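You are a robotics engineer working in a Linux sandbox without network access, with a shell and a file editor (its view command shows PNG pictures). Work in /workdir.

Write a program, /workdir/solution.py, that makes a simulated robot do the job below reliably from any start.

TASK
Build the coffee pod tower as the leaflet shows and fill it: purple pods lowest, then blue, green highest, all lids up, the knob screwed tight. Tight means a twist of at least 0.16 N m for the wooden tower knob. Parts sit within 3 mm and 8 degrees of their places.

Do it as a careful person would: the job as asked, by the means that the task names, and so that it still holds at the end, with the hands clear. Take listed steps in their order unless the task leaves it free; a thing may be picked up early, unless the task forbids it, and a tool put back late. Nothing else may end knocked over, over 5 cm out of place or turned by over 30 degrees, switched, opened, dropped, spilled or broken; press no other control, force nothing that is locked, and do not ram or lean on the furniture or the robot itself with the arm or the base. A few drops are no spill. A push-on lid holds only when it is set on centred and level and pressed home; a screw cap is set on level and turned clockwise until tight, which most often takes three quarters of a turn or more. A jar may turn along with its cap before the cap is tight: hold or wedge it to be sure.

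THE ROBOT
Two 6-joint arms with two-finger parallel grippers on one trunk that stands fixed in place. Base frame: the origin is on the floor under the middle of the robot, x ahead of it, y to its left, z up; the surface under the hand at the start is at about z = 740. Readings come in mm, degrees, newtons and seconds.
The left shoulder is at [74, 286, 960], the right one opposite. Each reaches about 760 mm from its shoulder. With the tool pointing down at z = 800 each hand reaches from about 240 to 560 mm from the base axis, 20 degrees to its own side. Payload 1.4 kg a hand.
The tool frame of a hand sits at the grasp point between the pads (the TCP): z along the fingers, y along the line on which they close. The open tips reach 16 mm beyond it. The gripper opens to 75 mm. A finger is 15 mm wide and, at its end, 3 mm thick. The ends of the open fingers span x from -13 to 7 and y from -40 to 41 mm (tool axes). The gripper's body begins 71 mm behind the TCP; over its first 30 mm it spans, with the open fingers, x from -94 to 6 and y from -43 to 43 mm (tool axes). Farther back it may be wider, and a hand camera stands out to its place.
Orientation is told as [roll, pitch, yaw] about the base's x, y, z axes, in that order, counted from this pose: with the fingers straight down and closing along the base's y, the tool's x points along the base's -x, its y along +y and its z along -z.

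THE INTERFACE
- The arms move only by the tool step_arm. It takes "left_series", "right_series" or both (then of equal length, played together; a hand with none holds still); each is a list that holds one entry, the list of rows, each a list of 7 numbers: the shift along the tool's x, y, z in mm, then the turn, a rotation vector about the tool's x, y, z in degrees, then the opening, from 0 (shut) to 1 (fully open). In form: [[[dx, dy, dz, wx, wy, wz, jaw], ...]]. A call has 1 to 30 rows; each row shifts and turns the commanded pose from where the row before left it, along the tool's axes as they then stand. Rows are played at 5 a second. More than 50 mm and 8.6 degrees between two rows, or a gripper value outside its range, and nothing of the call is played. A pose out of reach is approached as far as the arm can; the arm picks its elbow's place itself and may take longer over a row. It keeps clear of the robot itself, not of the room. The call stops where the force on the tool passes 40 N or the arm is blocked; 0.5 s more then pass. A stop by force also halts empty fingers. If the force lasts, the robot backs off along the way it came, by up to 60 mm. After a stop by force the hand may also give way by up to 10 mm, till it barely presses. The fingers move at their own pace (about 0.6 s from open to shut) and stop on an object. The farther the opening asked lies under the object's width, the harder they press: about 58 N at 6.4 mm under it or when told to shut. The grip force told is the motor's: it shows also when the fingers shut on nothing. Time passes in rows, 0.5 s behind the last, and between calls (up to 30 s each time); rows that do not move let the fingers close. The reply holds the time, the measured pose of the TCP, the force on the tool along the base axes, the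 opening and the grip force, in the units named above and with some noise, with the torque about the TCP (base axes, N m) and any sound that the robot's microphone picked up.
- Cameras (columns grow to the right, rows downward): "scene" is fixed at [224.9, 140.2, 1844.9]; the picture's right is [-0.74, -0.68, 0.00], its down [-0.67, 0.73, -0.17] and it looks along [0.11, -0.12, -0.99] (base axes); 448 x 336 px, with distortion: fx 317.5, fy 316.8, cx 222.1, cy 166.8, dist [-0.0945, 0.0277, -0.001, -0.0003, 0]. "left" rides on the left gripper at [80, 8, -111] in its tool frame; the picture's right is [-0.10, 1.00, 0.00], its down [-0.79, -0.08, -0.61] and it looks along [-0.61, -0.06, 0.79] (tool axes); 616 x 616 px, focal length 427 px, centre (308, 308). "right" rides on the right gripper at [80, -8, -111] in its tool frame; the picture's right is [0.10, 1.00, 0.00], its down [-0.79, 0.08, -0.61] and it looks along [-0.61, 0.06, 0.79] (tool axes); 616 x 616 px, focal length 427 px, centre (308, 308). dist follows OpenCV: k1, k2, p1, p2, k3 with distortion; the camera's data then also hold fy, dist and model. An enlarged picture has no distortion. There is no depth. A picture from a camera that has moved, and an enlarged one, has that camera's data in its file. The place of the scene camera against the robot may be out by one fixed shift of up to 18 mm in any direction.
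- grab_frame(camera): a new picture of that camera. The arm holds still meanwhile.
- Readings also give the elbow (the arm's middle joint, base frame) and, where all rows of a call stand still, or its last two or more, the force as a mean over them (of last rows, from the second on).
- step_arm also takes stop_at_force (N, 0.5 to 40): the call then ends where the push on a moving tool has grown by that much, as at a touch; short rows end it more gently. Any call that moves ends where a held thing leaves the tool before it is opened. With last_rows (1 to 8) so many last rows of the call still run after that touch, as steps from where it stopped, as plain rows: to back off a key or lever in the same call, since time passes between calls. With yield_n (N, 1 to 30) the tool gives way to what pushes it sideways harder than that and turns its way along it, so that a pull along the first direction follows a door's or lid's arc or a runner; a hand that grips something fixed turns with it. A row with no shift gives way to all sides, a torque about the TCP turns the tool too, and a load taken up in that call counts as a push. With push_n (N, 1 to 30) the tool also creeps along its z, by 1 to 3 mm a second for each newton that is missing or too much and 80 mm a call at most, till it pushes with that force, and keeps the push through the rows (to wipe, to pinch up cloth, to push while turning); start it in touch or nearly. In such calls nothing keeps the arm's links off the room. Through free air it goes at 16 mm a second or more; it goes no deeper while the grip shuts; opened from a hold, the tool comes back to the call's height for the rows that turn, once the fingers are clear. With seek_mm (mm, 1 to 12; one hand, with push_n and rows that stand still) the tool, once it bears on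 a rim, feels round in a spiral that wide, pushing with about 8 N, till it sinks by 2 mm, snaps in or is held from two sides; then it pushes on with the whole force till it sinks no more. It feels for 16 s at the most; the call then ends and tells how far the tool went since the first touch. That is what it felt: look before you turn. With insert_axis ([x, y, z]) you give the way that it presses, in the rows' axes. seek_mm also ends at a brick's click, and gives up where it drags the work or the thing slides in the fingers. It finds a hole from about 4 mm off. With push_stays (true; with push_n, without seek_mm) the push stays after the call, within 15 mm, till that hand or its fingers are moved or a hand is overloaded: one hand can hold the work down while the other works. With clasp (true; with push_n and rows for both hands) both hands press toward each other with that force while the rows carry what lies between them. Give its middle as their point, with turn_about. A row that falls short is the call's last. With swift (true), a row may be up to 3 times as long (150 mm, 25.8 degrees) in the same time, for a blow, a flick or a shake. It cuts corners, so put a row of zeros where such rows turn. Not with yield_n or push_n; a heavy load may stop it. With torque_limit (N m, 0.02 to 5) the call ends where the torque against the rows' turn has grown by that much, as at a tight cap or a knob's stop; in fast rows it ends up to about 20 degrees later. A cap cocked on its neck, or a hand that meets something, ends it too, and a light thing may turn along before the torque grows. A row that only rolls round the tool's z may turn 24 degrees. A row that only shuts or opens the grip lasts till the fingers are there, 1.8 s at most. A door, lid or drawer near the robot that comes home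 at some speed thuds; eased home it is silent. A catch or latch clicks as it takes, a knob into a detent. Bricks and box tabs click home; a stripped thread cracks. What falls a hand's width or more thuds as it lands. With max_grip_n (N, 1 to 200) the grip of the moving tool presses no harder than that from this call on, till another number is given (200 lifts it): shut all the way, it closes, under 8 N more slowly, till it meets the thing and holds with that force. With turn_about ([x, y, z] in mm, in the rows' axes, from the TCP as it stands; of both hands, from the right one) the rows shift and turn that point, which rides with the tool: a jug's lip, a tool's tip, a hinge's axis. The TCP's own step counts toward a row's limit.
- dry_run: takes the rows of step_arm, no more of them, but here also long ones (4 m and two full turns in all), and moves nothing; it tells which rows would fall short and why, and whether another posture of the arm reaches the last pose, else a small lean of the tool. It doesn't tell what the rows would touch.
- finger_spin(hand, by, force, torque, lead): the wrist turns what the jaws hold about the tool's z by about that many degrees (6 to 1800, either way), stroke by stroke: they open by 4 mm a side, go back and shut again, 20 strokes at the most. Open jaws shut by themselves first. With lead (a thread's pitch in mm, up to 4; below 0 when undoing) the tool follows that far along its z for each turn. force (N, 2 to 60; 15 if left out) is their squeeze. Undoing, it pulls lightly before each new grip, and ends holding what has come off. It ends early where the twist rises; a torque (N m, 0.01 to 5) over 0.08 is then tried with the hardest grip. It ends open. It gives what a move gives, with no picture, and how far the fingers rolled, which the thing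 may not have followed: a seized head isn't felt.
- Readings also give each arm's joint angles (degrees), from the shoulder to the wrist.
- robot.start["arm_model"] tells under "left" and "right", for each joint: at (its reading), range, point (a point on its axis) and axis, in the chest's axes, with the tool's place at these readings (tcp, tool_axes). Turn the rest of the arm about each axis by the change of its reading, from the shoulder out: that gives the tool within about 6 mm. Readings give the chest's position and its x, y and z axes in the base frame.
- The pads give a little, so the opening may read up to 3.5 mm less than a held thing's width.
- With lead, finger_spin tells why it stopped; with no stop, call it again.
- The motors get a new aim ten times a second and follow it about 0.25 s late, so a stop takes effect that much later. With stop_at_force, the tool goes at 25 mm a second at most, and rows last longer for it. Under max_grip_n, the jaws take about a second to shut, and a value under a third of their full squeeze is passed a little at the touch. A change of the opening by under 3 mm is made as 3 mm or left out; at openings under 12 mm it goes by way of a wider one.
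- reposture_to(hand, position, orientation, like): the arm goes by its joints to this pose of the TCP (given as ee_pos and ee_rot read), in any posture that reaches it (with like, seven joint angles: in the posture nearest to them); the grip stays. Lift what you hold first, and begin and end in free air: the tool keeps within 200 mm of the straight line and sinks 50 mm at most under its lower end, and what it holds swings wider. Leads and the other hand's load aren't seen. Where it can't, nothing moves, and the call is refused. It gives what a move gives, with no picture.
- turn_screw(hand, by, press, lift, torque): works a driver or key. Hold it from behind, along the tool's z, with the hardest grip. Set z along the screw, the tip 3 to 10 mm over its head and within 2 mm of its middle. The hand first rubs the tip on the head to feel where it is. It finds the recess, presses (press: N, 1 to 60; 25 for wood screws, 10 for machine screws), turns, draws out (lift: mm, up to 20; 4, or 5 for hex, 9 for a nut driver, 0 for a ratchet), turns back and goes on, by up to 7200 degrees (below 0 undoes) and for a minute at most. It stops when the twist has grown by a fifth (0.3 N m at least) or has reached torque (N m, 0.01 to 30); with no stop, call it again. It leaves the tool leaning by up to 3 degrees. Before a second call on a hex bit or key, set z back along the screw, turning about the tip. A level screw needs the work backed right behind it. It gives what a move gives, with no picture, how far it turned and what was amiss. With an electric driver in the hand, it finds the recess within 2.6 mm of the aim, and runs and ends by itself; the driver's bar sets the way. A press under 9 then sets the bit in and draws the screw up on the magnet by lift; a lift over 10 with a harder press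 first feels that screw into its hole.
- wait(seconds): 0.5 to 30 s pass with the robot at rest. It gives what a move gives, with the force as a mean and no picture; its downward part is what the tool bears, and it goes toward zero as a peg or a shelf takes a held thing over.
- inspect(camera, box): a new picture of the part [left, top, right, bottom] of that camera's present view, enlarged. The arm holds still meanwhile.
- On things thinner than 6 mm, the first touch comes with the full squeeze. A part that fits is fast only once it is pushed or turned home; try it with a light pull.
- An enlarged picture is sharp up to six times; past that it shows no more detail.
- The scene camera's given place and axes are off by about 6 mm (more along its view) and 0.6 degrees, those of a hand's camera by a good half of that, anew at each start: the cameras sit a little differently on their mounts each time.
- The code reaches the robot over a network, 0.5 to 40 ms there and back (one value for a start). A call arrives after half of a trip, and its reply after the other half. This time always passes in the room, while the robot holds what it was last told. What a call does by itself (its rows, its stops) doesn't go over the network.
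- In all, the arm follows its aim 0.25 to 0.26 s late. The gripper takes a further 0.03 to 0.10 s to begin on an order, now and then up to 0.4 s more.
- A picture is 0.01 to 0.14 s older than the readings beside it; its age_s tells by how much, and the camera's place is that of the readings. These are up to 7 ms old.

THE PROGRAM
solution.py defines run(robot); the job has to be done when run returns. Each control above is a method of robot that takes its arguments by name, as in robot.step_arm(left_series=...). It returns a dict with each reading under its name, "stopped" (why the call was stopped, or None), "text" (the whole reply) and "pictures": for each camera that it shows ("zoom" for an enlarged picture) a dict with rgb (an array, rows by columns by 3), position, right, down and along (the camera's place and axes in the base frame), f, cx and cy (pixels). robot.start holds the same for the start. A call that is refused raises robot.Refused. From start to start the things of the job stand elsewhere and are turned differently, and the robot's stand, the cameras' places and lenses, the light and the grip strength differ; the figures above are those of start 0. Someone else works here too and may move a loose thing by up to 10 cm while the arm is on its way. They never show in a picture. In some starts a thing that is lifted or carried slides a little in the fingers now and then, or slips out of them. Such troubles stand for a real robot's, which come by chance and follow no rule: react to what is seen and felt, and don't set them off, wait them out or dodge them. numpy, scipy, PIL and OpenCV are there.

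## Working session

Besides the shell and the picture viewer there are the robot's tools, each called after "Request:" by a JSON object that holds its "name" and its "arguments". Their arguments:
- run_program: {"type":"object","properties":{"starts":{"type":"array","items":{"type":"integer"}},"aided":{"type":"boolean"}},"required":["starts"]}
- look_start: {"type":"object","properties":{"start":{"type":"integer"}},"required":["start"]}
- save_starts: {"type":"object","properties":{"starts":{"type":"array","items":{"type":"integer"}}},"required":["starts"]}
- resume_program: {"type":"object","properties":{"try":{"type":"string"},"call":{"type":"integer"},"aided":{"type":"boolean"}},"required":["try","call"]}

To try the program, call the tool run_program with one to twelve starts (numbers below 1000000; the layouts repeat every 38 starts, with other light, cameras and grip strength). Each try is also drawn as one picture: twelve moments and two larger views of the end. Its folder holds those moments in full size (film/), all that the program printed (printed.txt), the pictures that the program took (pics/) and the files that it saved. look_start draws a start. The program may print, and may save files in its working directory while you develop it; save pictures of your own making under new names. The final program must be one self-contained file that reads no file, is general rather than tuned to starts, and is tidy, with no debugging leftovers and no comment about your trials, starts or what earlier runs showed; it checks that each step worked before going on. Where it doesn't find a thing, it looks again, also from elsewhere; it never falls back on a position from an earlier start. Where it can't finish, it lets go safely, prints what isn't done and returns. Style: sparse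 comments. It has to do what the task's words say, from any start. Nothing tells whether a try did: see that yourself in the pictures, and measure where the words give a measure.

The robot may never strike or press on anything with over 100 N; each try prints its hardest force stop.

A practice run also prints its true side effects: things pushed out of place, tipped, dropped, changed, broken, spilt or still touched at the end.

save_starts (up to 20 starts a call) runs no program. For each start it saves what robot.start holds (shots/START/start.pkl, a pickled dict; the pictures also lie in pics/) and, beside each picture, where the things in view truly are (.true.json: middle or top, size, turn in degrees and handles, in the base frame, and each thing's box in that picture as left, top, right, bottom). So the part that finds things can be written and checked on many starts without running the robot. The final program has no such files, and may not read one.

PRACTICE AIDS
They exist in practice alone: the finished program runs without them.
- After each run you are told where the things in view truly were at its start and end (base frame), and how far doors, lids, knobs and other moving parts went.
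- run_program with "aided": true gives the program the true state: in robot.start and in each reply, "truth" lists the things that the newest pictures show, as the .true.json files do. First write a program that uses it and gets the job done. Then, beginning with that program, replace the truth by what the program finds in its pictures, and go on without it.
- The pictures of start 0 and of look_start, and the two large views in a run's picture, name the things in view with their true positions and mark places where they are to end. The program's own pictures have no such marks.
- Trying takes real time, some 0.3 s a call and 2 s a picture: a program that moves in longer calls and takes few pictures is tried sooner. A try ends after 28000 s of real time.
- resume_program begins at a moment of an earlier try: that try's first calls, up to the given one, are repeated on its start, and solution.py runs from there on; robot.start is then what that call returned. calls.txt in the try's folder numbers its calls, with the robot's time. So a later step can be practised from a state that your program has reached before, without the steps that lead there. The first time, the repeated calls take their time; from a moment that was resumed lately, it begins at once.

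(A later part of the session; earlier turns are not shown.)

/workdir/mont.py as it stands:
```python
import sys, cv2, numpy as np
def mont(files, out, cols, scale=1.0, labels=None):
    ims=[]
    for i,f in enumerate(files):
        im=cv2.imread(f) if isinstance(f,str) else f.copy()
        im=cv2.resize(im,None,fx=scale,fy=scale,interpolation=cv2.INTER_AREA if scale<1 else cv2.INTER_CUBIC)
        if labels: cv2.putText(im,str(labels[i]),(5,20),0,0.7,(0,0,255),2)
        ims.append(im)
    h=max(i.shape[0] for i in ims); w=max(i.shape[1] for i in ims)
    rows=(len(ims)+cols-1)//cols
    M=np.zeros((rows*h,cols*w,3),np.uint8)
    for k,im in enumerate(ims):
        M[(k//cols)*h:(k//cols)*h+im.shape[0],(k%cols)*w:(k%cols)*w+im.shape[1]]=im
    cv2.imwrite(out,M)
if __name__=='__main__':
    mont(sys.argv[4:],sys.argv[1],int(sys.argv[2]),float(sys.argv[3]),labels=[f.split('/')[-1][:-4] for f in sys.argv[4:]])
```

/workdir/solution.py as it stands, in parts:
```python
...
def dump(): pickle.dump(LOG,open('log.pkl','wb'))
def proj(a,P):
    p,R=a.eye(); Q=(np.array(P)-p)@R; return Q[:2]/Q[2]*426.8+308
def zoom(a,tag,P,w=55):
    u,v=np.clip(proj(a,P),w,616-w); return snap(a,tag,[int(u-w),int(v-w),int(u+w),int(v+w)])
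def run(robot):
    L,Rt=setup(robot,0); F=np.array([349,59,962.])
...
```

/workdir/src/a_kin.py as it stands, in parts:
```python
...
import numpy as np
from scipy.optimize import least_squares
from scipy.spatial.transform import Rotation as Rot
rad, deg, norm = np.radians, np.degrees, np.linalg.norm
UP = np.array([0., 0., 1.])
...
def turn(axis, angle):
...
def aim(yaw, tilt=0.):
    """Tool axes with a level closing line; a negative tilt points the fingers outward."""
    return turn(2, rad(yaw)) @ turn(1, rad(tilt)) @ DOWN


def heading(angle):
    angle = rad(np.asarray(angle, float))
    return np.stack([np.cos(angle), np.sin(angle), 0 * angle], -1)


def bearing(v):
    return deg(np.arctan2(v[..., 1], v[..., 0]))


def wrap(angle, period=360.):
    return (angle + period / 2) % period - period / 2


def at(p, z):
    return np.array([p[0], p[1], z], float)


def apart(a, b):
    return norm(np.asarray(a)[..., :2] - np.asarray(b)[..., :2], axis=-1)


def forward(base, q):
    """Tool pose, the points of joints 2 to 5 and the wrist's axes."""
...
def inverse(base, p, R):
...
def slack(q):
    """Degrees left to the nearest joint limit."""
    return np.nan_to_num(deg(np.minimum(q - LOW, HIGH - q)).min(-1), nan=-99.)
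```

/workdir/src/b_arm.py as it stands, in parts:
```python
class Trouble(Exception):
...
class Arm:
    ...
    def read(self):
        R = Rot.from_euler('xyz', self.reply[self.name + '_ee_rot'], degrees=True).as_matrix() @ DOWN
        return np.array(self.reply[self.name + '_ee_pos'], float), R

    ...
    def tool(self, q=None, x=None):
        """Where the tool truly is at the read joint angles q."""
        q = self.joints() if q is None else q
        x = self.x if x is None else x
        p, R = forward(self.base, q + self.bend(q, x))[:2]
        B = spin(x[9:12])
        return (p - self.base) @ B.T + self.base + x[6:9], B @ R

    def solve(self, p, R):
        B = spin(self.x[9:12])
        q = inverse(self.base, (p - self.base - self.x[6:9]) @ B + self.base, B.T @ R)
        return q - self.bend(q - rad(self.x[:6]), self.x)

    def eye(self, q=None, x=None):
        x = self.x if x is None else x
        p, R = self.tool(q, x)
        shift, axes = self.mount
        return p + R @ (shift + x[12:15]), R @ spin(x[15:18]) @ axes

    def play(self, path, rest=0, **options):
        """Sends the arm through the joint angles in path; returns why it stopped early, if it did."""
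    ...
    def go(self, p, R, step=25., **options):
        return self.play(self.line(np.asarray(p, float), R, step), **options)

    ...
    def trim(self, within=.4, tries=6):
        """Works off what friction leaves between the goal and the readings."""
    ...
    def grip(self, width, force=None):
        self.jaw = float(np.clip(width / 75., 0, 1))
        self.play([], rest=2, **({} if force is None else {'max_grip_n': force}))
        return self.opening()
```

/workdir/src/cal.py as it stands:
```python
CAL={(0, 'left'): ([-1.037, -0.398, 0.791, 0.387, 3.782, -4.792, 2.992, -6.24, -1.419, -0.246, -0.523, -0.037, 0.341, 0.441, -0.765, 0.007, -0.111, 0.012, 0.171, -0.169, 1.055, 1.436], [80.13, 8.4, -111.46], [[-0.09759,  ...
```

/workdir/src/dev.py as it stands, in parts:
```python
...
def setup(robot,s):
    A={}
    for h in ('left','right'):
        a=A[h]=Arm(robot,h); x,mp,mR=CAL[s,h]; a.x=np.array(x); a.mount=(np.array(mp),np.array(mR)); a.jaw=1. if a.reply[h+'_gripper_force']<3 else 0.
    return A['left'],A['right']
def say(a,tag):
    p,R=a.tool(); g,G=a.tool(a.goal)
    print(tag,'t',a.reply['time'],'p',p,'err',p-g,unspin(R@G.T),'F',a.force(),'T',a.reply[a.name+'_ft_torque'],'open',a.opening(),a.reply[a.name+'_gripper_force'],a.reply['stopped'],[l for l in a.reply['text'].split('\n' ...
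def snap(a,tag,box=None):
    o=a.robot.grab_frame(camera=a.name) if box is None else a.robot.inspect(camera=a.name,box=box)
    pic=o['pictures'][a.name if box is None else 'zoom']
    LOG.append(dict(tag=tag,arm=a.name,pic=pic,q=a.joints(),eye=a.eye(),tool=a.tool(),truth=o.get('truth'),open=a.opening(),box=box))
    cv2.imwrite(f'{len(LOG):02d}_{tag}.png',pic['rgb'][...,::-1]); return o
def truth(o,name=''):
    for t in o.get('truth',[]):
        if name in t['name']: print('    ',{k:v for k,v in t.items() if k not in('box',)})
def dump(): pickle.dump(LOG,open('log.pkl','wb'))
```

```bash
cd /workdir; sed -i 's/^from scipy.optimize import least_squares/from scipy.optimize import least_squares\nfrom scipy.sparse.csgraph import dijkstra/' src/a_kin.py
cat > src/c_plan.py <<'E'


TABLE = 740.
# Outlines as (radius, height) from the bottom up.
SHAPE = {
    'pod': [(18, 0), (20.3, 22), (25.5, 45)],
    'sleeve': [(10, 0), (10, 20), (10, 40)],
    'washer': [(13, 0), (13, 8)],
    'knob': [(8, 0), (15, 10), (15, 26)],
    'tier': [(74, 0), (74, 12), (11.2, 22)],
    'foot': [(74, 0), (74, 10), (13, 16), (7, 205), (3, 222)],
}


class Thing:
    def __init__(self, kind, p, R=np.eye(3), colour=None):
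        self.kind, self.p, self.R, self.colour = kind, np.array(p, float), R, colour
        self.height = SHAPE[kind][-1][1]
        self.radius = max(r for r, _ in SHAPE[kind])

    def __str__(self):
        return f'{self.colour} {self.kind}' if self.colour else self.kind

    def point(self, h):
        return self.p + h * self.R[:, 2]

    def upright(self):
        return self.R[2, 2] > .95

    def skin(self):
        rings = [r * heading(np.linspace(0, 360, int(r / 2) + 6, endpoint=False)) + h * UP for r, h in SHAPE[self.kind]]
        return self.p + np.concatenate(rings) @ self.R.T

    def solids(self):
        """Upright cylinders (x, y, radius, top) that hold the thing."""
        if self.upright():
            return [(*self.p[:2], r, self.p[2] + h) for r, h in SHAPE[self.kind][1:]]
        middle, skin = self.point(self.height / 2), self.skin()
        return [(*middle[:2], apart(skin, middle).max(), skin[:, 2].max())]


def block(*spans, step=9.):
    """Points over the faces of a box."""
    sides = [np.linspace(a, b, int((b - a) / step) + 2) for a, b in spans]
    points = np.stack(np.meshgrid(*sides, indexing='ij'), -1)
    outer = np.ones(points.shape[:3], bool)
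    outer[1:-1, 1:-1, 1:-1] = False
    return points[outer]


def hand_points(opening, side):
    """Points of the fingers and of the rest of the hand, in the tool's axes."""
    fingers = []
    for z in np.linspace(16, -60, 10):
        back = np.interp(z, [-52, -38, 16], [-95, -60, -5])
        thick = np.interp(z, [-50, 16], [27, 3])
        for x in np.linspace(back, 7, int((7 - back) / 9) + 2):
            fingers += [(x, s * (opening / 2 + y), z) for s in (-1, 1) for y in (0, thick)]
    wide = max(46, opening / 2 + 28)
    body = [block((-95, 8), (-wide, wide), (-86, -64), step=11), block((-95, -16), (-28, 28), (-150, -100), step=22),
            block((8, 70), (4 * side - 8, 4 * side + 8), (-126, -118), step=11),
            block((69, 103), (8 * side - 15, 8 * side + 15), (-138, -104), step=11)]
    return np.array(fingers), np.concatenate(body)


def gap(points, solids, radius=0.):
    """Least distance from each set of points to the cylinders."""
    points = points.astype(np.float32)
    least = np.full(points.shape[:-2], 60.)
    low, high = points.reshape(-1, 3).min(0) - 60 - radius, points.reshape(-1, 3).max(0) + 60 + radius
    for x, y, r, top in np.float32(solids):
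        if top > low[2] and low[0] - r < x < high[0] + r and low[1] - r < y < high[1] + r:
            out, over = np.hypot(points[..., 0] - x, points[..., 1] - y) - r, points[..., 2] - top
            d = np.where((out > 0) & (over > 0), np.hypot(out, over), np.maximum(out, over))
            least = np.minimum(least, d.min(-1) - radius)
    return least


def pose(stance):
    """A stance is the TCP's x, y, z with the tool's yaw and tilt."""
    return stance[..., :3], aim(stance[..., 3], stance[..., 4])


def lifted(stance, dz):
    return stance + np.array([0, 0, dz, 0, 0])


class Planner(Arm):
    MARGIN = 16.

    def stance(self):
        p, R = self.tool(self.goal)
        yaw = bearing(R[:, 1]) - 90
        return np.array([*p, wrap(yaw), deg(np.arctan2(-R[:, 2] @ heading(yaw), -R[2, 2]))])

    def polar(self, s):
        a = bearing(s[..., :3] - self.base)
        return np.stack([a, apart(s, self.base), s[..., 2], wrap(s[..., 3] - a), s[..., 4]], -1)

    def unpolar(self, c):
        c = np.asarray(c, float)
        xy = self.base[:2] + c[..., 1:2] * heading(c[..., 0])[..., :2]
        return np.concatenate([xy, np.stack([c[..., 2], c[..., 0] + c[..., 3], c[..., 4]], -1)], -1)

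    def reach(self, stances):
        with np.errstate(invalid='ignore'):
            return slack(self.solve(*pose(stances)))

    def room(self, stances, solids, opening, moving=False):
        """Clearance of the arm at each stance; on the move also of the load, and from the trays' rims."""
        p, R = pose(stances)
        fingers, body = hand_points(opening, self.side)
        if moving and self.load:
            fingers = np.concatenate([fingers, self.load.skin()])
        points = p[..., None, :] + np.concatenate([fingers, body]) @ np.swapaxes(R, -1, -2)
        _, _, joints, W = forward(self.base, np.nan_to_num(inverse(self.base, p, R)))
        elbow, knuckle, wrist = (joints[..., k, :] for k in (1, 2, 3))
        links = [wrist + W @ [x, 0, 10] for x in (0, 30, 58)] + [knuckle + t * (elbow - knuckle) for t in np.arange(0, .9, .12)]
        ground = points[..., 0 if moving else len(fingers):, 2].min(-1) - TABLE - 14
        return np.minimum(np.minimum(gap(points, solids), gap(np.stack(links, -2), solids, 42.)), ground)

    def length(self, a, b):
        d = a - b
        return norm(np.stack([rad(d[..., 0]) * (a[..., 1] + b[..., 1]) / 2, d[..., 1], d[..., 2], 3 * d[..., 3], 4 * d[..., 4]], -1), axis=-1)

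    def between(self, a, b, step):
        return self.unpolar(a + np.linspace(0, 1, int(self.length(a, b) / step) + 2)[:, None] * (b - a))

    def route(self, start, end, solids):
        """Polar corner points of a short, clear way between two stances."""
        opening = max(self.opening(), 75 * self.jaw)
        ends = np.array([start, end])
        a, b = self.polar(ends)
        rng = np.random.default_rng(0)
        t = rng.choice([0, 0, .25, .5, .75, 1, 1], (150, 1))
        vias = a + t * (b - a) + rng.uniform([-14, -170, -30, -20, -20], [14, 40, 190, 20, 10], (150, 5)) * rng.uniform(.3, 1, (150, 1))
        tops = [np.r_[c[:2], z, c[3:]] for c in (a, b) for z in np.arange(780, 1040, 15.) if z > c[2] + 5]
        near = self.room(ends, solids, opening, True)

        def clear(stances):
            need = np.minimum(self.MARGIN, (near - 1.5 + .2 * norm(stances[:, None, :3] - ends[:, :3], axis=-1)).min(1))
            good = self.reach(stances) > np.minimum(1.5, self.reach(ends).min() - .3)
            return good & (self.room(stances, solids, opening, True) > need)

        if clear(self.between(a, b, 8)).all():
            return [a, b]
        vias = np.concatenate([np.reshape(tops, (-1, 5)), vias])
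        nodes = np.concatenate([[a, b], vias[clear(self.unpolar(vias))][:70]])
        cost = self.length(nodes[:, None], nodes[None]) + 50
        checked = set()
        for _ in range(600):
            total, before = dijkstra(cost, indices=0, return_predecessors=True)
            if np.isinf(total[1]):
                break
            way = [1]
            while way[0] != 0:
                way.insert(0, before[way[0]])
            for i, j in zip(way, way[1:]):
                if (i, j) not in checked and not all(clear(self.between(nodes[i], nodes[j], step)).all() for step in (45, 8)):
                    cost[i, j] = cost[j, i] = np.inf
                    break
                checked.add((i, j))
            else:
                return nodes[way]
        raise Trouble('no clear way')

    def travel(self, stance, solids, step=32.):
        way = self.route(self.stance(), stance, solids)
        path = []
        for a, b in zip(way, way[1:]):
            q = self.solve(*pose(self.between(a, b, step)[1:]))
            path += [*q, q[-1]]
        self.lag = np.zeros(6)
        return self.play(path)
E
cat > mk.sh <<'E'
#!/bin/bash
cd /workdir; cat src/a_kin.py src/b_arm.py src/c_plan.py src/cal.py src/dev.py "$@" > solution.py; python -m py_compile solution.py
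E
sed -i 's/Arm(robot,h)/Planner(robot,h)/' src/dev.py
python - <<'E'
s=open('/workdir/src/dev.py').read()
s=s.replace("[l for l in a.reply['text'].split('\\n') if 'sound' in l.lower() or 'hear' in l.lower()]","[l for l in a.reply['text'].split('\\n') if not l.startswith(('left','right','chest','time'))]")
s+='''def proj(a,P):
    p,R=a.eye(); Q=(np.array(P)-p)@R; return Q[:2]/Q[2]*426.8+308
def zoom(a,tag,P,w=55):
    u,v=np.clip(proj(a,P),w,616-w); return snap(a,tag,[int(u-w),int(v-w),int(u+w),int(v+w)])
'''
open('/workdir/src/dev.py','w').write(s)
E
cat > src/e3.py <<'E'
W=[]
def solids(*skip): return [s for t in W if t not in skip for s in t.solids()]
def stances(g,G,yaw,tilt):
    yaw,tilt=np.broadcast_arrays(np.array(yaw,float),np.array(tilt,float)); return np.concatenate([g-aim(yaw,tilt)@G,yaw[...,None],tilt[...,None]],-1)
def best(a,S,sol,opening,ups):
    ok=np.min([a.reach(lifted(S,u)) for u in ups],0); S,ok=S[ok>3],ok[ok>3]
    r=a.room(S,sol,opening); k=np.argmax(np.minimum(r,12)+np.minimum(ok,20)*.1-np.abs(a.polar(S)[:,3])*.01); print('best',S[k],r[k],ok[k]); return S[k]
def take(a,t,s,width,force):
    a.grip(width); a.travel(lifted(s,50),solids()); a.go(*pose(lifted(s,8)),12); a.trim(); a.go(*pose(s),4); a.trim(); say(a,'at '+str(t))
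    a.grip(0,force); a.play([],rest=2); say(a,'grip'); p,R=pose(s); a.load=Thing(t.kind,R.T@(t.p-p),R.T@t.R); W.remove(t); a.go(*pose(lifted(s,50)),12)
def drop(a,t,width):
    p,R=a.tool(); t.p,t.R=p+R@a.load.p,R@a.load.R; a.load=None; W.append(t); a.grip(width); say(a,'open')
def park(a): a.travel(a.unpolar([60*a.side,170,1000,0,0]),solids())
Y=np.arange(-180,180,10.)
def run(robot):
    L,Rt=setup(robot,0); rz=lambda a: turn(2,rad(a))
    foot=Thing('foot',(554,43,740),rz(-107)); tiers=[Thing('tier',(x,y,744)) for x,y in ((389,236),(561,236),(561,408))]
    sl=[Thing('sleeve',p) for p in ((593,-137,744),(426,-418,740),(587,-224,744))]
    pods=[Thing('pod',p) for p in ((366,75,740),(350,-12,740),(436,-188,744),(436,-346,744),(615,-291,744),(357,-267,744),(515,-188,744),(515,-346,744),(357,-188,744),(332,-349,744),(436,-267,744),(458,-107,744))]
    W.extend([foot,*tiers,*sl,*pods,Thing('washer',(330,343,744)),Thing('knob',(291,458,740))])
    try:
        park(Rt)
        for P,views in (((330,343,748),[(0,20,20,850),(60,0,0,820),(0,-20,70,800)]),((291,458,753),[(30,20,20,860),(80,0,0,830),(30,-30,90,800),(0,-20,80,810)])):
            for yaw,tilt,d,z in views:
                L.travel(np.array([*at(P-d*heading(yaw),z),yaw,tilt]),solids()); L.play([],rest=2); snap(L,'small'); zoom(L,'smallz',P)
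        for t,dst in zip(pods,[(430,380,744),(420,445,744)]):
            G=np.array([-2,0,0.]); take(L,t,best(L,stances(t.point(43),G,Y,0),solids(t),66,(0,50)),66,12)
            s=best(L,stances(np.array(dst)+43*UP,G,Y,0),solids(),62,(0,50)); L.travel(lifted(s,20),solids()); L.go(*pose(lifted(s,-1)),6); drop(L,t,62); L.go(*pose(lifted(s,40)))
        s=np.array([554,43,905,-17,-40.]); L.grip(40); L.travel(s+[-60,18,0,0,0],solids()); L.go(*pose(s),12); L.trim(); L.grip(0,200); say(L,'post')
        L.go(*pose(lifted(s,40)),8); s=np.array([352,58,905,-17,-40.]); L.go(*pose(lifted(s,40)),12); L.go(*pose(lifted(s,22)),5); L.trim(); L.go(*pose(lifted(s,-4)),4); say(L,'down'); L.grip(40); say(L,'open')
        L.go(*pose(s+[-60,18,0,0,0])); o=snap(L,'foot'); truth(o,'foot'); foot.p=at([t for t in o['truth'] if 'foot' in t['name']][0]['centre'],740)
        for k in range(3):
            t=tiers[k]; tilt=-40; z=756+62*k
            S=[]; 
            for phi in (0,-15,15,-30,30):
                S=np.array([stances(t.point(4)+50*heading(d)+3*heading(d+180+phi),np.array([7,0,16.]),d+180+phi,tilt) for d in (45,135,225,315)])
                if (L.reach(S)>3).any(): break
            s=best(L,S,solids(t),56,(0,50)); take(L,t,s,56,200); snap(L,'tier')
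            S=np.array([stances(at(foot.p,z),L.load.p,-107+45+90*m+phi,tilt) for m in range(4)]); s=best(L,S,[],56,(0,975-z))
            L.travel(lifted(s,985-z),solids()); L.go(*pose(lifted(s,968-z)),6); L.trim(); say(L,'over')
            for zz in [940,915,*np.arange(880,z+10,-40),z-1]:
                r=L.go(*pose(lifted(s,zz-z)),8); say(L,f'z{zz}')
                if r or L.tool()[0][2]-lifted(s,zz-z)[2]>9: break
            drop(L,t,56); t.p=at(foot.p,z); L.go(L.tool()[0]+[0,0,25],pose(s)[1]); o=snap(L,'tieron'); truth(o,'tier'); park(L)
            t=sl[k]; G=np.array([0,0,4.]); take(Rt,t,best(Rt,stances(t.point(33),G,Y,-30),solids(t),36,(0,50)),36,15); snap(Rt,'sleeve')
            s=best(Rt,stances(at(foot.p,z+22+33),G,Y,-30),[],36,(0,975-z-22)); Rt.travel(lifted(s,982-z-22),solids()); Rt.go(*pose(lifted(s,967-z-22)),6); Rt.trim(); say(Rt,'over'); snap(Rt,'sleeveover')
            for zz in [945,920,max(z+21,866)]:
                Rt.go(*pose(lifted(s,zz-z-22)),6); say(Rt,f'z{zz}')
            drop(Rt,t,36); t.p=at(foot.p,z+22); Rt.go(*pose(lifted(s,zz-z-22+10)+np.r_[-50*heading(s[3]),0,0])); truth(snap(Rt,'sleeveon'),'sleeve'); park(Rt)
    except Trouble as e: print('trouble',e)
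    dump()
E
./mk.sh src/e3.py
```

```text
(no output)
```

Request:
{"name": "run_program", "arguments": {"starts": [0], "aided": true}}

```text
start 0: the program ran to its end; ended at 393 s after 303 calls; force stops 0; side effects: tower purple a is still touched; picture: runs/011_start0/film.png
truly, at the start (base frame, mm): pod tower foot middle [554.0, 43.0, 851.0], turned -107.0 degrees; black tier middle [561.0, 408.0, 755.0], turned -90.0 degrees; purple pod middle [350.0, -12.0, 762.0], turned -76.0 degrees; purple pod middle [436.0, -188.0, 766.0], turned -20.0 degrees; purple pod middle [436.0, -346.0, 766.0], turned 50.0 degrees; purple pod middle [615.0, -291.0, 766.0], turned 49.0 degrees; chrome sleeve middle [593.0, -137.0, 764.0], turned -90.0 degrees; black tier middle [561.0, 236.0, 755.0], turned -90.0 degrees; blue pod middle [357.0, -267.0, 766.0], turned -65.0 degrees; blue pod middle [366.0, 75.0, 762.0], turned 19.0 degrees; blue pod middle [515.0, -188.0, 766.0], turned 75.0 degrees; blue pod middle [515.0, -346.0, 766.0], turned 145.0 degrees; chrome sleeve middle [426.0, -418.0, 760.0], turned -28.0 degrees; black tier middle [389.0, 236.0, 755.0], turned -90.0 degrees; green pod middle [357.0, -188.0, 766.0], turned -40.0 degrees; green pod middle [332.0, -349.0, 766.0], turned -147.0 degrees
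truly, at the end (base frame, mm): pod tower foot middle [445.0, -13.0, 851.0], turned -37.0 degrees; black tier middle [461.0, 71.0, 775.0], turned 107.0 degrees; purple pod middle [132.0, -13.0, 161.0], turned -13.0 degrees; purple pod middle [428.0, -214.0, 766.0], turned -22.0 degrees; purple pod middle [421.0, -371.0, 766.0], turned 48.0 degrees; purple pod middle [602.0, -324.0, 766.0], turned 47.0 degrees; chrome sleeve middle [543.0, -160.0, 754.0], turned -113.0 degrees; black tier middle [445.0, -13.0, 790.0], turned 143.0 degrees; blue pod middle [345.0, -289.0, 766.0], turned -67.0 degrees; blue pod middle [321.0, 29.0, 762.0], turned 16.0 degrees; blue pod middle [506.0, -217.0, 766.0], turned 73.0 degrees; blue pod middle [500.0, -374.0, 766.0], turned 143.0 degrees; chrome sleeve middle [413.0, -478.0, 750.0], turned 113.0 degrees; black tier middle [444.0, -14.0, 767.0], turned 142.0 degrees; green pod middle [348.0, -210.0, 766.0], turned -43.0 degrees; green pod middle [317.0, -370.0, 766.0], turned -150.0 degrees
open 3.6 57.7 None ['stops so far: 1']
best [432.6  41.8 900.8 -62.  -40. ] 60.0 48.36127096961401
over t 342.0 p [432.8  42.1 988.2] err [ 0.2  0.2 -0.5] [0.  0.1 0. ] F [-0.4  0.  -1.7] T [-0.01, 0.02, -0.03] open 3.6 58.7 None ['stops so far: 1']
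z940 t 343.4 p [437.6  37.1 978.9] err [ 5.1 -4.8 18.1] [-2.  -1.9 -0.4] F [-1.9  2.2  5.5] T [-0.13, 0.05, -0.11] open 3.6 58.4 None ['stops so far: 1']
open t 344.7 p [436.4  40.3 968.2] err [ 3.8 -1.6  7.5] [-0.9 -1.2 -0.1] F [-0.4  0.2  0.2] T [-0.04, 0.06, 0.01] open 56.1 0.0 None ['stops so far: 1']
     {'name': 'black tier', 'centre': [461.0, 71.0, 775.0], 'size': [148.0, 148.0, 22.0], 'yaw': 107.0, 'tilt': 153, 'foot_top_z': [720.0, 830.0]}
     {'name': 'black tier', 'centre': [445.0, -13.0, 790.0], 'size': [148.0, 148.0, 22.0], 'yaw': 143.0, 'tilt': 4, 'foot_top_z': [772.0, 808.0]}
     {'name': 'black tier', 'centre': [444.0, -14.0, 767.0], 'size': [148.0, 148.0, 22.0], 'yaw': 142.0, 'tilt': 0, 'foot_top_z': [756.0, 778.0]}
best [ 585.  -224.3  780.5   10.   -30. ] 17.734683990478516 61.86305206508672
at sleeve t 367.3 p [ 585.4 -224.1  781.6] err [0.4 0.2 1.2] [ 0.  -0.1 -0.1] F [-0.7  0.3  0.7] T [-0.05, -0.02, -0.03] open 36.0 0.1 None ['stops so far: 1']
grip t 371.1 p [ 579.5 -224.7  776.9] err [-5.5 -0.4 -3.6] [-0.2  1.4  0.1] F [ 0.  -0.3 -1.1] T [-0.01, -0.02, 0.01] open 0.0 28.4 None ['stops so far: 1']
best [455.5  -5.3 938.5  40.  -30. ] 60.0 28.009998964267975
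over t 382.1 p [ 455.2   -5.3 1004.1] err [-0.2 -0.   0.6] [ 0.2 -0.1  0. ] F [-1.3 -0.4 -1.2] T [0.01, -0.04, 0.0] open 0.0 28.3 None ['stops so far: 1']
z945 t 383.5 p [454.5  -5.8 980.8] err [-0.9 -0.5 -0.7] [-0.1  0.5  0.1] F [1.5 0.8 0.3] T [-0.04, 0.01, 0.0] open 0.0 28.6 None ['stops so far: 1']
z920 t 385.1 p [454.9  -5.7 958. ] err [-0.5 -0.4  1.5] [-0.1  0.3  0. ] F [1.9 0.9 1. ] T [-0.01, 0.01, 0.01] open 0.0 28.6 None ['stops so far: 1']
z901 t 386.4 p [459.8  -1.8 946.2] err [4.4 3.5 8.7] [ 1.  -1.1  0.1] F [1.2 0.5 1. ] T [-0.03, 0.05, -0.01] open 0.0 28.5 None ['stops so far: 1']
open t 387.6 p [457.8  -3.2 943.2] err [2.4 2.1 5.8] [ 0.8 -0.7  0.1] F [1.4 1.3 0.6] T [0.04, 0.01, 0.03] open 36.0 0.1 None ['stops so far: 1']
     {'name': 'chrome sleeve', 'centre': [543.0, -160.0, 754.0], 'size': [20.0, 20.0, 40.0], 'yaw': -113.0, 'tilt': 90, 'foot_top_z': [742.0, 766.0]}
     {'name': 'chrome sleeve', 'centre': [413.0, -478.0, 750.0], 'size': [20.0, 20.0, 40.0], 'yaw': 113.0, 'tilt': 90, 'foot_top_z': [739.0, 761.0]}
```

```bash
cd /workdir; grep -v "^ *{'name'" runs/011_start0/printed.txt | sed "s/T \[[^]]*\]//" | cut -c1-230 | head -42
```

```text
best [364.5  76.3 783.  -40.    0. ] 12.023451805114746 33.96334699189506
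at pod t 47.6 p [364.6  76.4 783.4] err [0.2 0.2 0.4] [-0.1  0.1  0. ] F [-0.9  1.   0.3]  open 66.0 0.0 None []
grip t 53.5 p [364.   75.2 781.4] err [-0.5 -1.1 -1.6] [-0.3 -0.1  0. ] F [0.3 0.6 0.1]  open 0.0 0.2 None []
best [428.  379.7 787.   10.    0. ] 44.03709030151367 32.73841640862969
open t 62.1 p [423.4 505.1 792.3] err [ -4.6 125.4   6.3] [-0.1 -6.9 38.7] F [-0.4 -0.4  0.6]  open 61.7 0.0 None []
best [348.7 -10.5 783.  -50.    0. ] 52.48611068725586 26.15260297173515
at pod t 79.9 p [349.7  -7.4 791. ] err [1.  3.  7.9] [ 0.6 -0.2  0.1] F [-3.5 11.5 15.9]  open 66.0 2.3 None ['stops so far: 1']
grip t 86.6 p [355.5  -3.9 790.5] err [6.8 6.6 7.4] [ 1.1 -1.3  0.4] F [ 0.   8.8 14.6]  open 53.8 10.1 None ['stops so far: 1']
best [419.7 443.  787.   80.    0. ] 16.324268341064453 33.75822701818061
open t 98.9 p [426.  431.9 781. ] err [  6.3 -11.1  -5.1] [-0.5 -0.3 -1.7] F [ 0.3 -0.5  0.2]  open 62.0 0.1 None ['stops so far: 1']
post t 113.0 p [554.3  43.2 905.4] err [0.3 0.2 0.4] [ 0.1 -0.   0.1] F [ 0.2  0.2 -0.7]  open 0.0 33.7 None ['stops so far: 1']
down t 125.7 p [353.   55.  903.1] err [ 1.  -3.   2.1] [-0.2 -0.1 -0.1] F [ 0.2  0.5 -0.5]  open 0.0 33.7 None ['stops so far: 1']
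open t 126.9 p [353.   55.1 902.9] err [ 1.  -2.9  1.9] [-0.2 -0.1 -0.1] F [-0.3 -0.2  0.5]  open 39.9 0.2 None ['stops so far: 1']
best [352.3 272.7 764.8 315.  -40. ] 24.217722644369587 24.38120424650057
at tier t 140.4 p [352.1 272.8 765. ] err [-0.2  0.   0.2] [ 0.1 -0.2  0.1] F [-0.2  0.2  0.9]  open 56.1 0.1 None ['stops so far: 1']
grip t 143.0 p [352.5 273.  764.7] err [ 0.2  0.3 -0.1] [ 0.  -0.1  0. ] F [ 0.  -0.4 -0.2]  open 44.2 58.1 None ['stops so far: 1']
best [432.6  41.8 776.8 -62.  -40. ] 36.21772264436959 48.36127096961401
over t 154.2 p [433.2  42.  988.5] err [ 0.6  0.1 -0.2] [-0.  -0.1 -0. ] F [ 3.  -1.9  0.1]  open 44.2 57.5 None ['stops so far: 1']
z940 t 155.6 p [433.9  41.3 964.2] err [ 1.3 -0.6  3.4] [-0.3 -0.6 -0.1] F [ 1.5 -1.1  0.8]  open 44.2 57.7 None ['stops so far: 1']
z915 t 156.9 p [435.1  40.3 951.8] err [ 2.5 -1.5 16.1] [-0.9 -1.4 -0.1] F [-2.6  3.6  4.5]  open 44.2 58.3 None ['stops so far: 1']
open t 158.1 p [436.   40.1 951. ] err [ 3.4 -1.8 15.3] [-1.  -1.3 -0.1] F [-1.1  1.9  4.6]  open 56.4 0.1 None ['stops so far: 1']
best [ 591.1 -137.7  780.5   20.   -30. ] 30.03076171875 56.719034528007846
at sleeve t 181.3 p [ 585.3 -138.8  772.3] err [-5.7 -1.1 -8.1] [-0.5  1.3 -0. ] F [ 1.5 -0.2 -0.5]  open 36.0 0.0 None ['stops so far: 1']
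grip t 184.9 p [ 584.7 -138.9  772.5] err [-6.3 -1.2 -7.9] [-0.4  1.4 -0.1] F [-1.2  0.3 -0.2]  open 0.3 0.0 None ['stops so far: 1']
best [455.5  -5.3 814.5  40.  -30. ] 60.0 28.009998964267975
over t 195.8 p [ 455.3   -4.6 1004.5] err [-0.1  0.7  1. ] [ 0.2 -0.2  0.2] F [-4.7 -3.9 -2.6]  open 0.3 0.0 None ['stops so far: 1']
z945 t 197.2 p [454.1  -4.3 979.9] err [-1.3  1.1 -1.5] [-0.1  0.2  0.3] F [2.7 0.7 2.8]  open 0.3 0.5 None ['stops so far: 1']
z920 t 198.7 p [453.7  -4.6 977.9] err [-1.7  0.7 21.4] [ 1.  -1.4  0.3] F [ 0.  -0.1 10.3]  open 0.3 0.1 None ['stops so far: 1']
z866 t 201.2 p [478.8  13.7 952. ] err [23.4 19.1 49.6] [ 6.2 -8.1  0.3] F [0.3 0.3 8. ]  open 0.3 0.1 None ['stops so far: 1']
open t 207.0 p [478.2  15.6 952.7] err [22.8 20.9 50.3] [ 6.6 -8.1  0.4] F [-1.6 -0.7  9.4]  open 16.2 0.1 None ['stops so far: 1']
best [524.3 199.3 764.8 405.  -40. ] 24.217722644369587 54.9510168467064
at tier t 229.9 p [525.7 199.4 765.2] err [1.4 0.1 0.4] [-0.2 -0.3  0. ] F [ 0.7 -0.6  0.7]  open 56.1 0.1 None ['stops so far: 1']
grip t 232.2 p [523.7 199.8 764.8] err [-0.5  0.6  0. ] [-0.1 -0.   0.3] F [-0.5  0.6 -0.4]  open 3.6 57.7 None ['stops so far: 1']
best [432.6  41.8 838.8 -62.  -40. ] 60.0 48.36127096961401
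over t 243.9 p [432.6  41.7 987.9] err [-0.  -0.1 -0.9] [0.2 0.2 0. ] F [-0.6 -0.1 -1.7]  open 3.3 58.3 None ['stops so far: 1']
z940 t 245.2 p [435.7  39.9 968.4] err [ 3.1 -1.9  7.6] [-0.7 -1.  -0.1] F [-2.   0.8 -0.5]  open 3.3 58.1 None ['stops so far: 1']
z915 t 246.6 p [437.   37.3 955.1] err [ 4.5 -4.6 19.3] [-1.8 -1.8 -0.4] F [-2.6  2.9  8.3]  open 3.3 58.2 None ['stops so far: 1']
open t 247.9 p [438.   37.7 952.6] err [ 5.5 -4.2 16.8] [-2.  -2.1 -0.4] F [-1.5 -0.2  1.9]  open 55.4 0.0 None ['stops so far: 1']
best [ 424.  -417.7  776.5  -10.   -30. ] 14.939314842224121 47.81849160556228
at sleeve t 269.0 p [ 434.5 -422.8  783.6] err [10.5 -5.2  7.2] [-1.  -2.4 -0.1] F [ 2.  -2.8 14.4]  open 36.6 1.0 None ['stops so far: 1']
grip t 275.7 p [ 435.7 -425.7  785.2] err [11.7 -8.1  8.8] [-1.4 -2.8 -0.8] F [ 0.7 -2.2 15.2]  open 9.2 9.1 None ['stops so far: 1']
best [455.5  -5.3 876.5  40.  -30. ] 60.0 28.009998964267975
```

View /workdir/runs/011_start0/film.png

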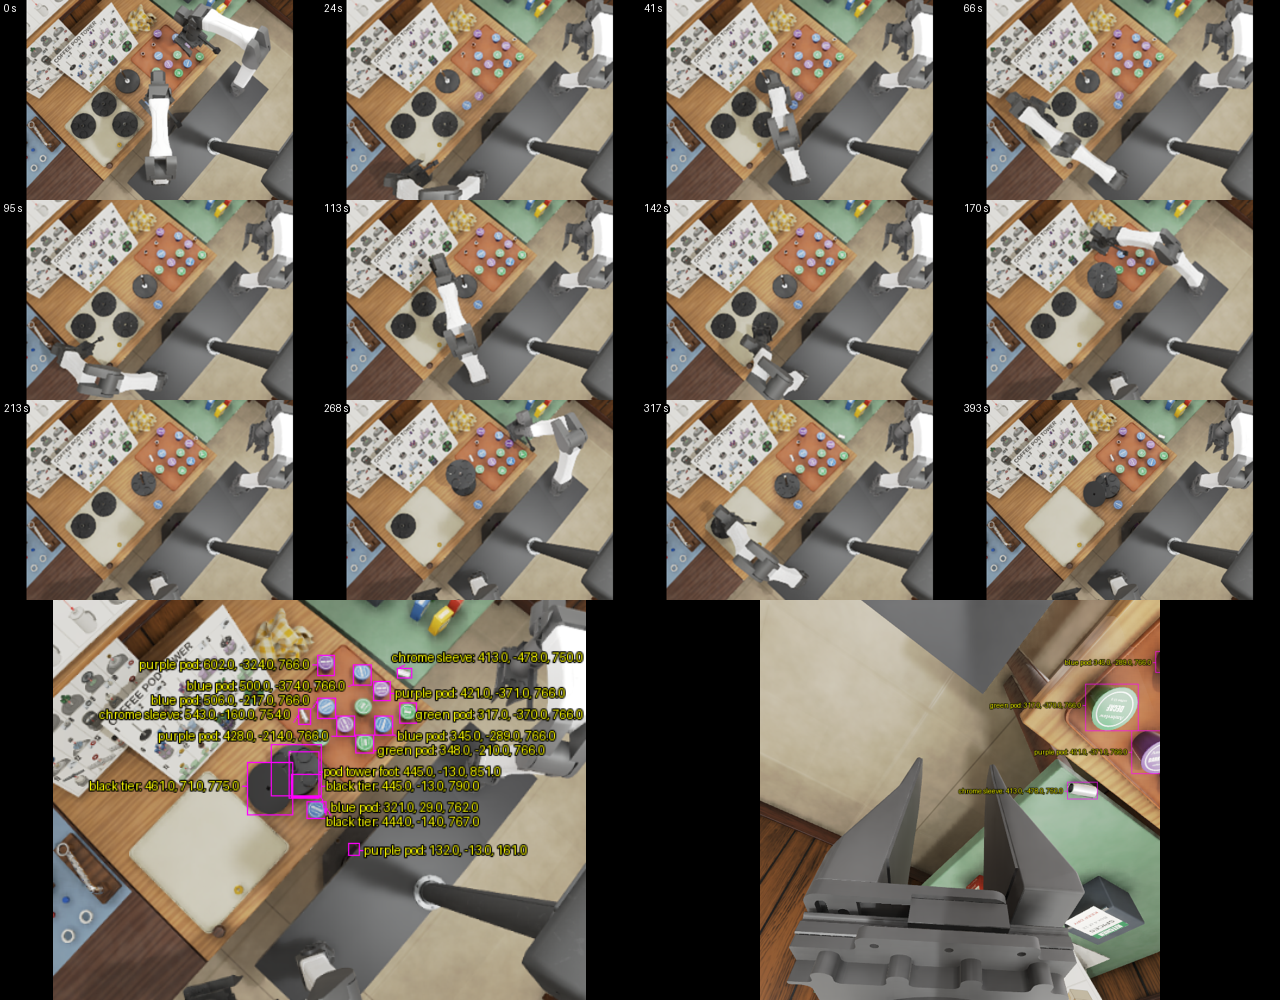

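```bash
cd /workdir; ls runs/011_start0/film; sed -n 25,75p runs/011_start0/calls.txt | cut -c1-150 | grep -v "step_arm$" ; grep "'name': 'pod tower" runs/011_start0/printed.txt | head -3; cat > t.py <<'E'
import pickle
L=pickle.load(open('runs/011_start0/log.pkl','rb'))
for i,l in enumerate(L[:17]): print(i,l['tag'],[(t['name'][:9],t['centre'][:2]) for t in l['truth'] if t['centre'][1]>-50 and 'tier' not in t['name']])
E
python t.py; cd runs/011_start0; python ../../mont.py ../../view/m.png 4 0.6 0[2468]_*.png 1[0245]_*.png
```

```text
00_0s.png
01_24s.png
02_41s.png
03_66s.png
04_95s.png
05_113s.png
06_142s.png
07_170s.png
08_213s.png
09_268s.png
10_317s.png
11_393s.png
25 28.1 s inspect
28 29.9 s grab_frame
29 29.9 s inspect
     {'name': 'pod tower foot', 'centre': [457.0, -4.0, 851.0], 'size': [148.0, 148.0, 222.0], 'yaw': -55.0, 'tilt': 0, 'foot_top_z': [740.0, 962.0]}
0 small [('pod tower', [554.0, 43.0]), ('blue pod', [366.0, 75.0])]
1 smallz [('pod tower', [554.0, 43.0]), ('blue pod', [366.0, 75.0])]
2 small [('pod tower', [554.0, 43.0]), ('blue pod', [366.0, 75.0])]
3 smallz [('pod tower', [554.0, 43.0]), ('blue pod', [366.0, 75.0])]
4 small [('pod tower', [554.0, 43.0]), ('blue pod', [366.0, 75.0])]
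5 smallz [('pod tower', [554.0, 43.0]), ('blue pod', [366.0, 75.0])]
6 small [('pod tower', [554.0, 43.0]), ('blue pod', [366.0, 75.0])]
7 smallz [('pod tower', [554.0, 43.0]), ('blue pod', [366.0, 75.0])]
8 small [('pod tower', [554.0, 43.0]), ('blue pod', [366.0, 75.0])]
9 smallz [('pod tower', [554.0, 43.0]), ('blue pod', [366.0, 75.0])]
10 small [('pod tower', [554.0, 43.0]), ('blue pod', [366.0, 75.0])]
11 smallz [('pod tower', [554.0, 43.0]), ('blue pod', [366.0, 75.0])]
12 small [('pod tower', [554.0, 43.0]), ('blue pod', [366.0, 75.0])]
13 smallz [('pod tower', [554.0, 43.0]), ('blue pod', [366.0, 75.0])]
14 foot [('pod tower', [457.0, -4.0]), ('blue pod', [321.0, 29.0])]
15 tier [('pod tower', [457.0, -4.0]), ('blue pod', [321.0, 29.0])]
16 tieron [('pod tower', [457.0, -4.0]), ('blue pod', [321.0, 29.0])]
```

View /workdir/view/m.png

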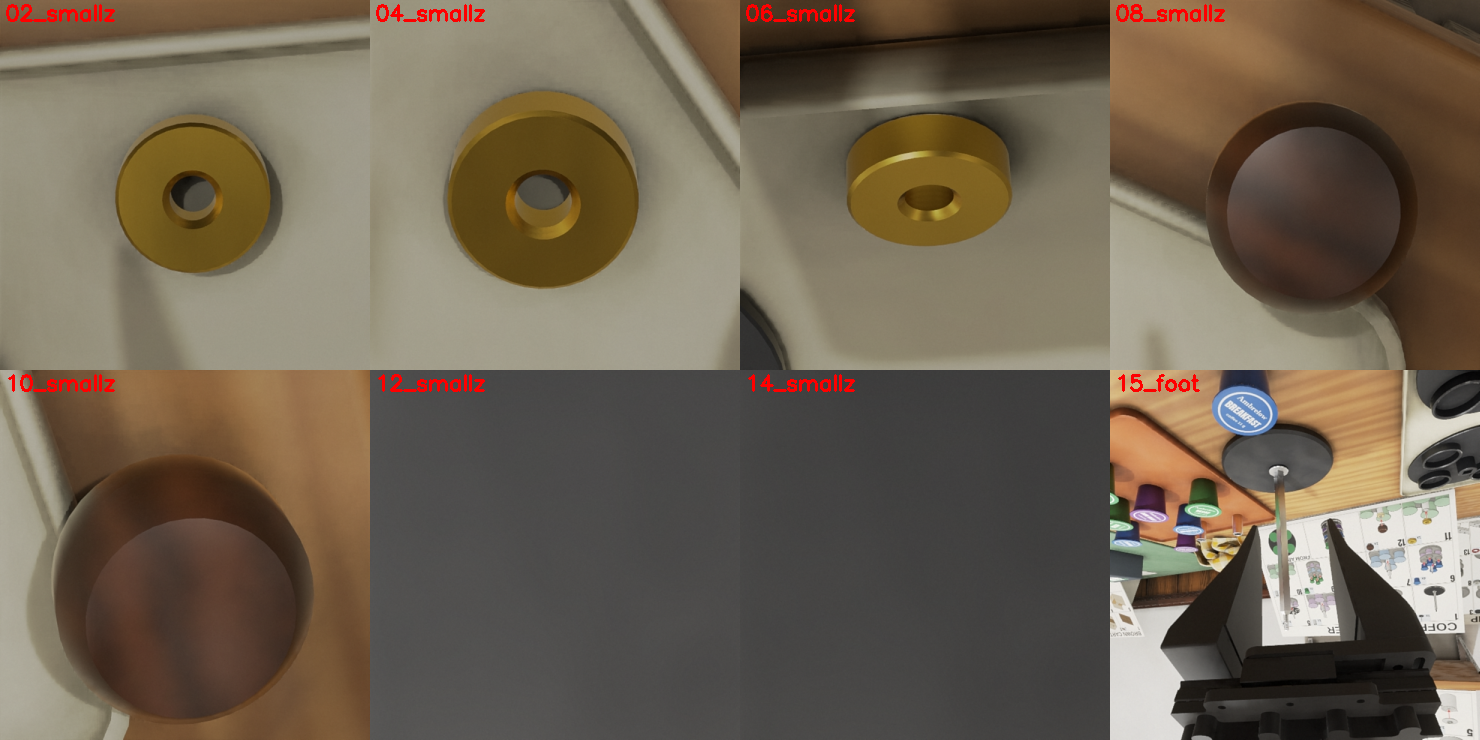

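```bash
cd /workdir; cat >> src/dev.py <<'E'
class Spy:
    def __init__(s,r): s.r=r; s.start=r.start; s.Refused=r.Refused; s.n=0; s.f=open('spy.txt','w')
    def __getattr__(s,name):
        def call(**k):
            o=getattr(s.r,name)(**k); s.n+=1; h='right' if 'right_series' in k or k.get('hand')=='right' else 'left'
            rows=k.get(h+'_series',[[]])[0]
            t=f"{s.n} {name} {h[0]} rows {len(rows)} {np.sum(rows,0)[:6] if rows else ''} jaw {rows[-1][6] if rows else 0:.2f} { {a:b for a,b in k.items() if 'series' not in a} }"
            if h+'_ee_pos' in o: t+=f" t {o['time']} {o[h+'_ee_pos']} {o[h+'_ee_rot']} F {o[h+'_force']} open {o[h+'_opening']} {o[h+'_gripper_force']} "+str([l for l in o['text'].split('\n') if not l.startswith(('left','right','chest','time','stops so'))] or '')
            s.f.write(t+'\n'); s.f.flush(); return o
        return call
E
sed -i 's/    L,Rt=setup(robot,0); rz/    robot=Spy(robot); L,Rt=setup(robot,0); rz/' src/e3.py
sed 's/        for k in range(3):/        for k in range(0):/' src/e3.py > src/e3b.py; ./mk.sh src/e3b.py
```

```text
(no output)
```

Request:
{"name": "run_program", "arguments": {"starts": [0], "aided": true}}

```text
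start 0: the program ran to its end; ended at 131 s after 98 calls; force stops 0; side effects: none; picture: runs/012_start0/film.png
truly, at the start (base frame, mm): pod tower foot middle [554.0, 43.0, 851.0], turned -107.0 degrees; black tier middle [561.0, 408.0, 755.0], turned -90.0 degrees; purple pod middle [350.0, -12.0, 762.0], turned -76.0 degrees; purple pod middle [436.0, -188.0, 766.0], turned -20.0 degrees; purple pod middle [436.0, -346.0, 766.0], turned 50.0 degrees; purple pod middle [615.0, -291.0, 766.0], turned 49.0 degrees; chrome sleeve middle [593.0, -137.0, 764.0], turned -90.0 degrees; black tier middle [561.0, 236.0, 755.0], turned -90.0 degrees; blue pod middle [357.0, -267.0, 766.0], turned -65.0 degrees; blue pod middle [366.0, 75.0, 762.0], turned 19.0 degrees; blue pod middle [515.0, -188.0, 766.0], turned 75.0 degrees; blue pod middle [515.0, -346.0, 766.0], turned 145.0 degrees; chrome sleeve middle [426.0, -418.0, 760.0], turned -28.0 degrees; black tier middle [389.0, 236.0, 755.0], turned -90.0 degrees; green pod middle [357.0, -188.0, 766.0], turned -40.0 degrees; green pod middle [332.0, -349.0, 766.0], turned -147.0 degrees
truly, at the end (base frame, mm): pod tower foot middle [431.0, -41.0, 851.0], turned -35.0 degrees; black tier middle [561.0, 408.0, 755.0], turned -90.0 degrees; purple pod middle [306.0, -65.0, 762.0], turned -80.0 degrees; purple pod middle [429.0, -244.0, 766.0], turned -20.0 degrees; purple pod middle [430.0, -402.0, 766.0], turned 51.0 degrees; purple pod middle [609.0, -346.0, 766.0], turned 50.0 degrees; chrome sleeve middle [585.0, -191.0, 764.0], turned -90.0 degrees; black tier middle [561.0, 236.0, 755.0], turned -90.0 degrees; blue pod middle [350.0, -324.0, 766.0], turned -64.0 degrees; blue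 pod middle [313.0, 56.0, 762.0], turned 39.0 degrees; blue pod middle [508.0, -244.0, 766.0], turned 75.0 degrees; blue pod middle [509.0, -402.0, 766.0], turned 146.0 degrees; chrome sleeve middle [424.0, -464.0, 760.0], turned -33.0 degrees; black tier middle [386.0, 236.0, 755.0], turned -92.0 degrees; green pod middle [350.0, -243.0, 766.0], turned -40.0 degrees; green pod middle [326.0, -406.0, 766.0], turned -146.0 degrees
best [364.5  76.3 783.  -40.    0. ] 12.023451805114746 33.96334699189506
at pod t 46.7 p [364.5  76.2 783.6] err [ 0.1 -0.1  0.6] [-0.1  0.1 -0.2] F [-1.1  0.7  1.4] T [-0.02, -0.04, 0.03] open 66.0 0.0 None []
grip t 52.4 p [365.   75.7 783.6] err [ 0.6 -0.6  0.6] [-0.2 -0.1 -0.2] F [ 0.  -0.3  0.5] T [0.02, 0.01, 0.04] open 0.0 0.0 None []
best [428.  379.7 787.   10.    0. ] 44.03709030151367 32.73841640862969
open t 61.0 p [423.8 504.5 792.1] err [ -4.2 124.9   6.1] [-0.1 -6.6 38.8] F [-0.4 -0.4  0.6] T [-0.01, -0.02, 0.0] open 61.7 0.0 None []
best [348.7 -10.5 783.  -50.    0. ] 52.48611068725586 26.15260297173515
at pod t 78.5 p [353.5  -8.1 790.4] err [4.8 2.4 7.3] [ 0.3 -1.1 -0.2] F [-1.4  6.5 12.2] T [0.1, -0.46, 0.05] open 65.7 0.7 None ['the left forearm leant on something, up to 10 N']
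grip t 85.2 p [337.8 -22.6 785.8] err [-10.9 -12.2   2.8] [-1.7  1.  -1.5] F [-4.6  7.1  8.1] T [-0.86, -1.23, 0.01] open 44.6 13.7 None ['the left forearm leant on something, up to 8 N']
best [419.7 443.  787.   80.    0. ] 16.887245178222656 33.75822701818061
open t 99.5 p [184.6 590.  767.3] err [-235.1  147.   -18.7] [-1.3 -5.8 65.2] F [-0.4  0.3  0.8] T [-0.01, -0.01, 0.02] open 61.7 0.0 None []
post t 115.5 p [560.4  54.1 896.3] err [ 6.4 11.1 -8.7] [0.4 0.4 0.4] F [ 1.3 -0.2 -0.2] T [0.07, -0.01, -0.03] open 0.0 37.0 None []
down t 129.0 p [357.4  56.  910.1] err [ 5.5 -2.1  9.1] [-0.4 -0.2  0.3] F [-0.9 -0.6  0.1] T [0.02, 0.02, 0.03] open 0.0 36.5 None []
open t 130.1 p [356.7  56.5 909.4] err [ 4.7 -1.5  8.4] [-0.3 -0.1  0.2] F [-0.6  0.5 -0.9] T [-0.01, 0.01, 0.0] open 39.9 0.0 None []
     {'name': 'pod tower foot', 'centre': [431.0, -41.0, 851.0], 'size': [148.0, 148.0, 222.0], 'yaw': -35.0, 'tilt': 0, 'foot_top_z': [740.0, 962.0]}
```

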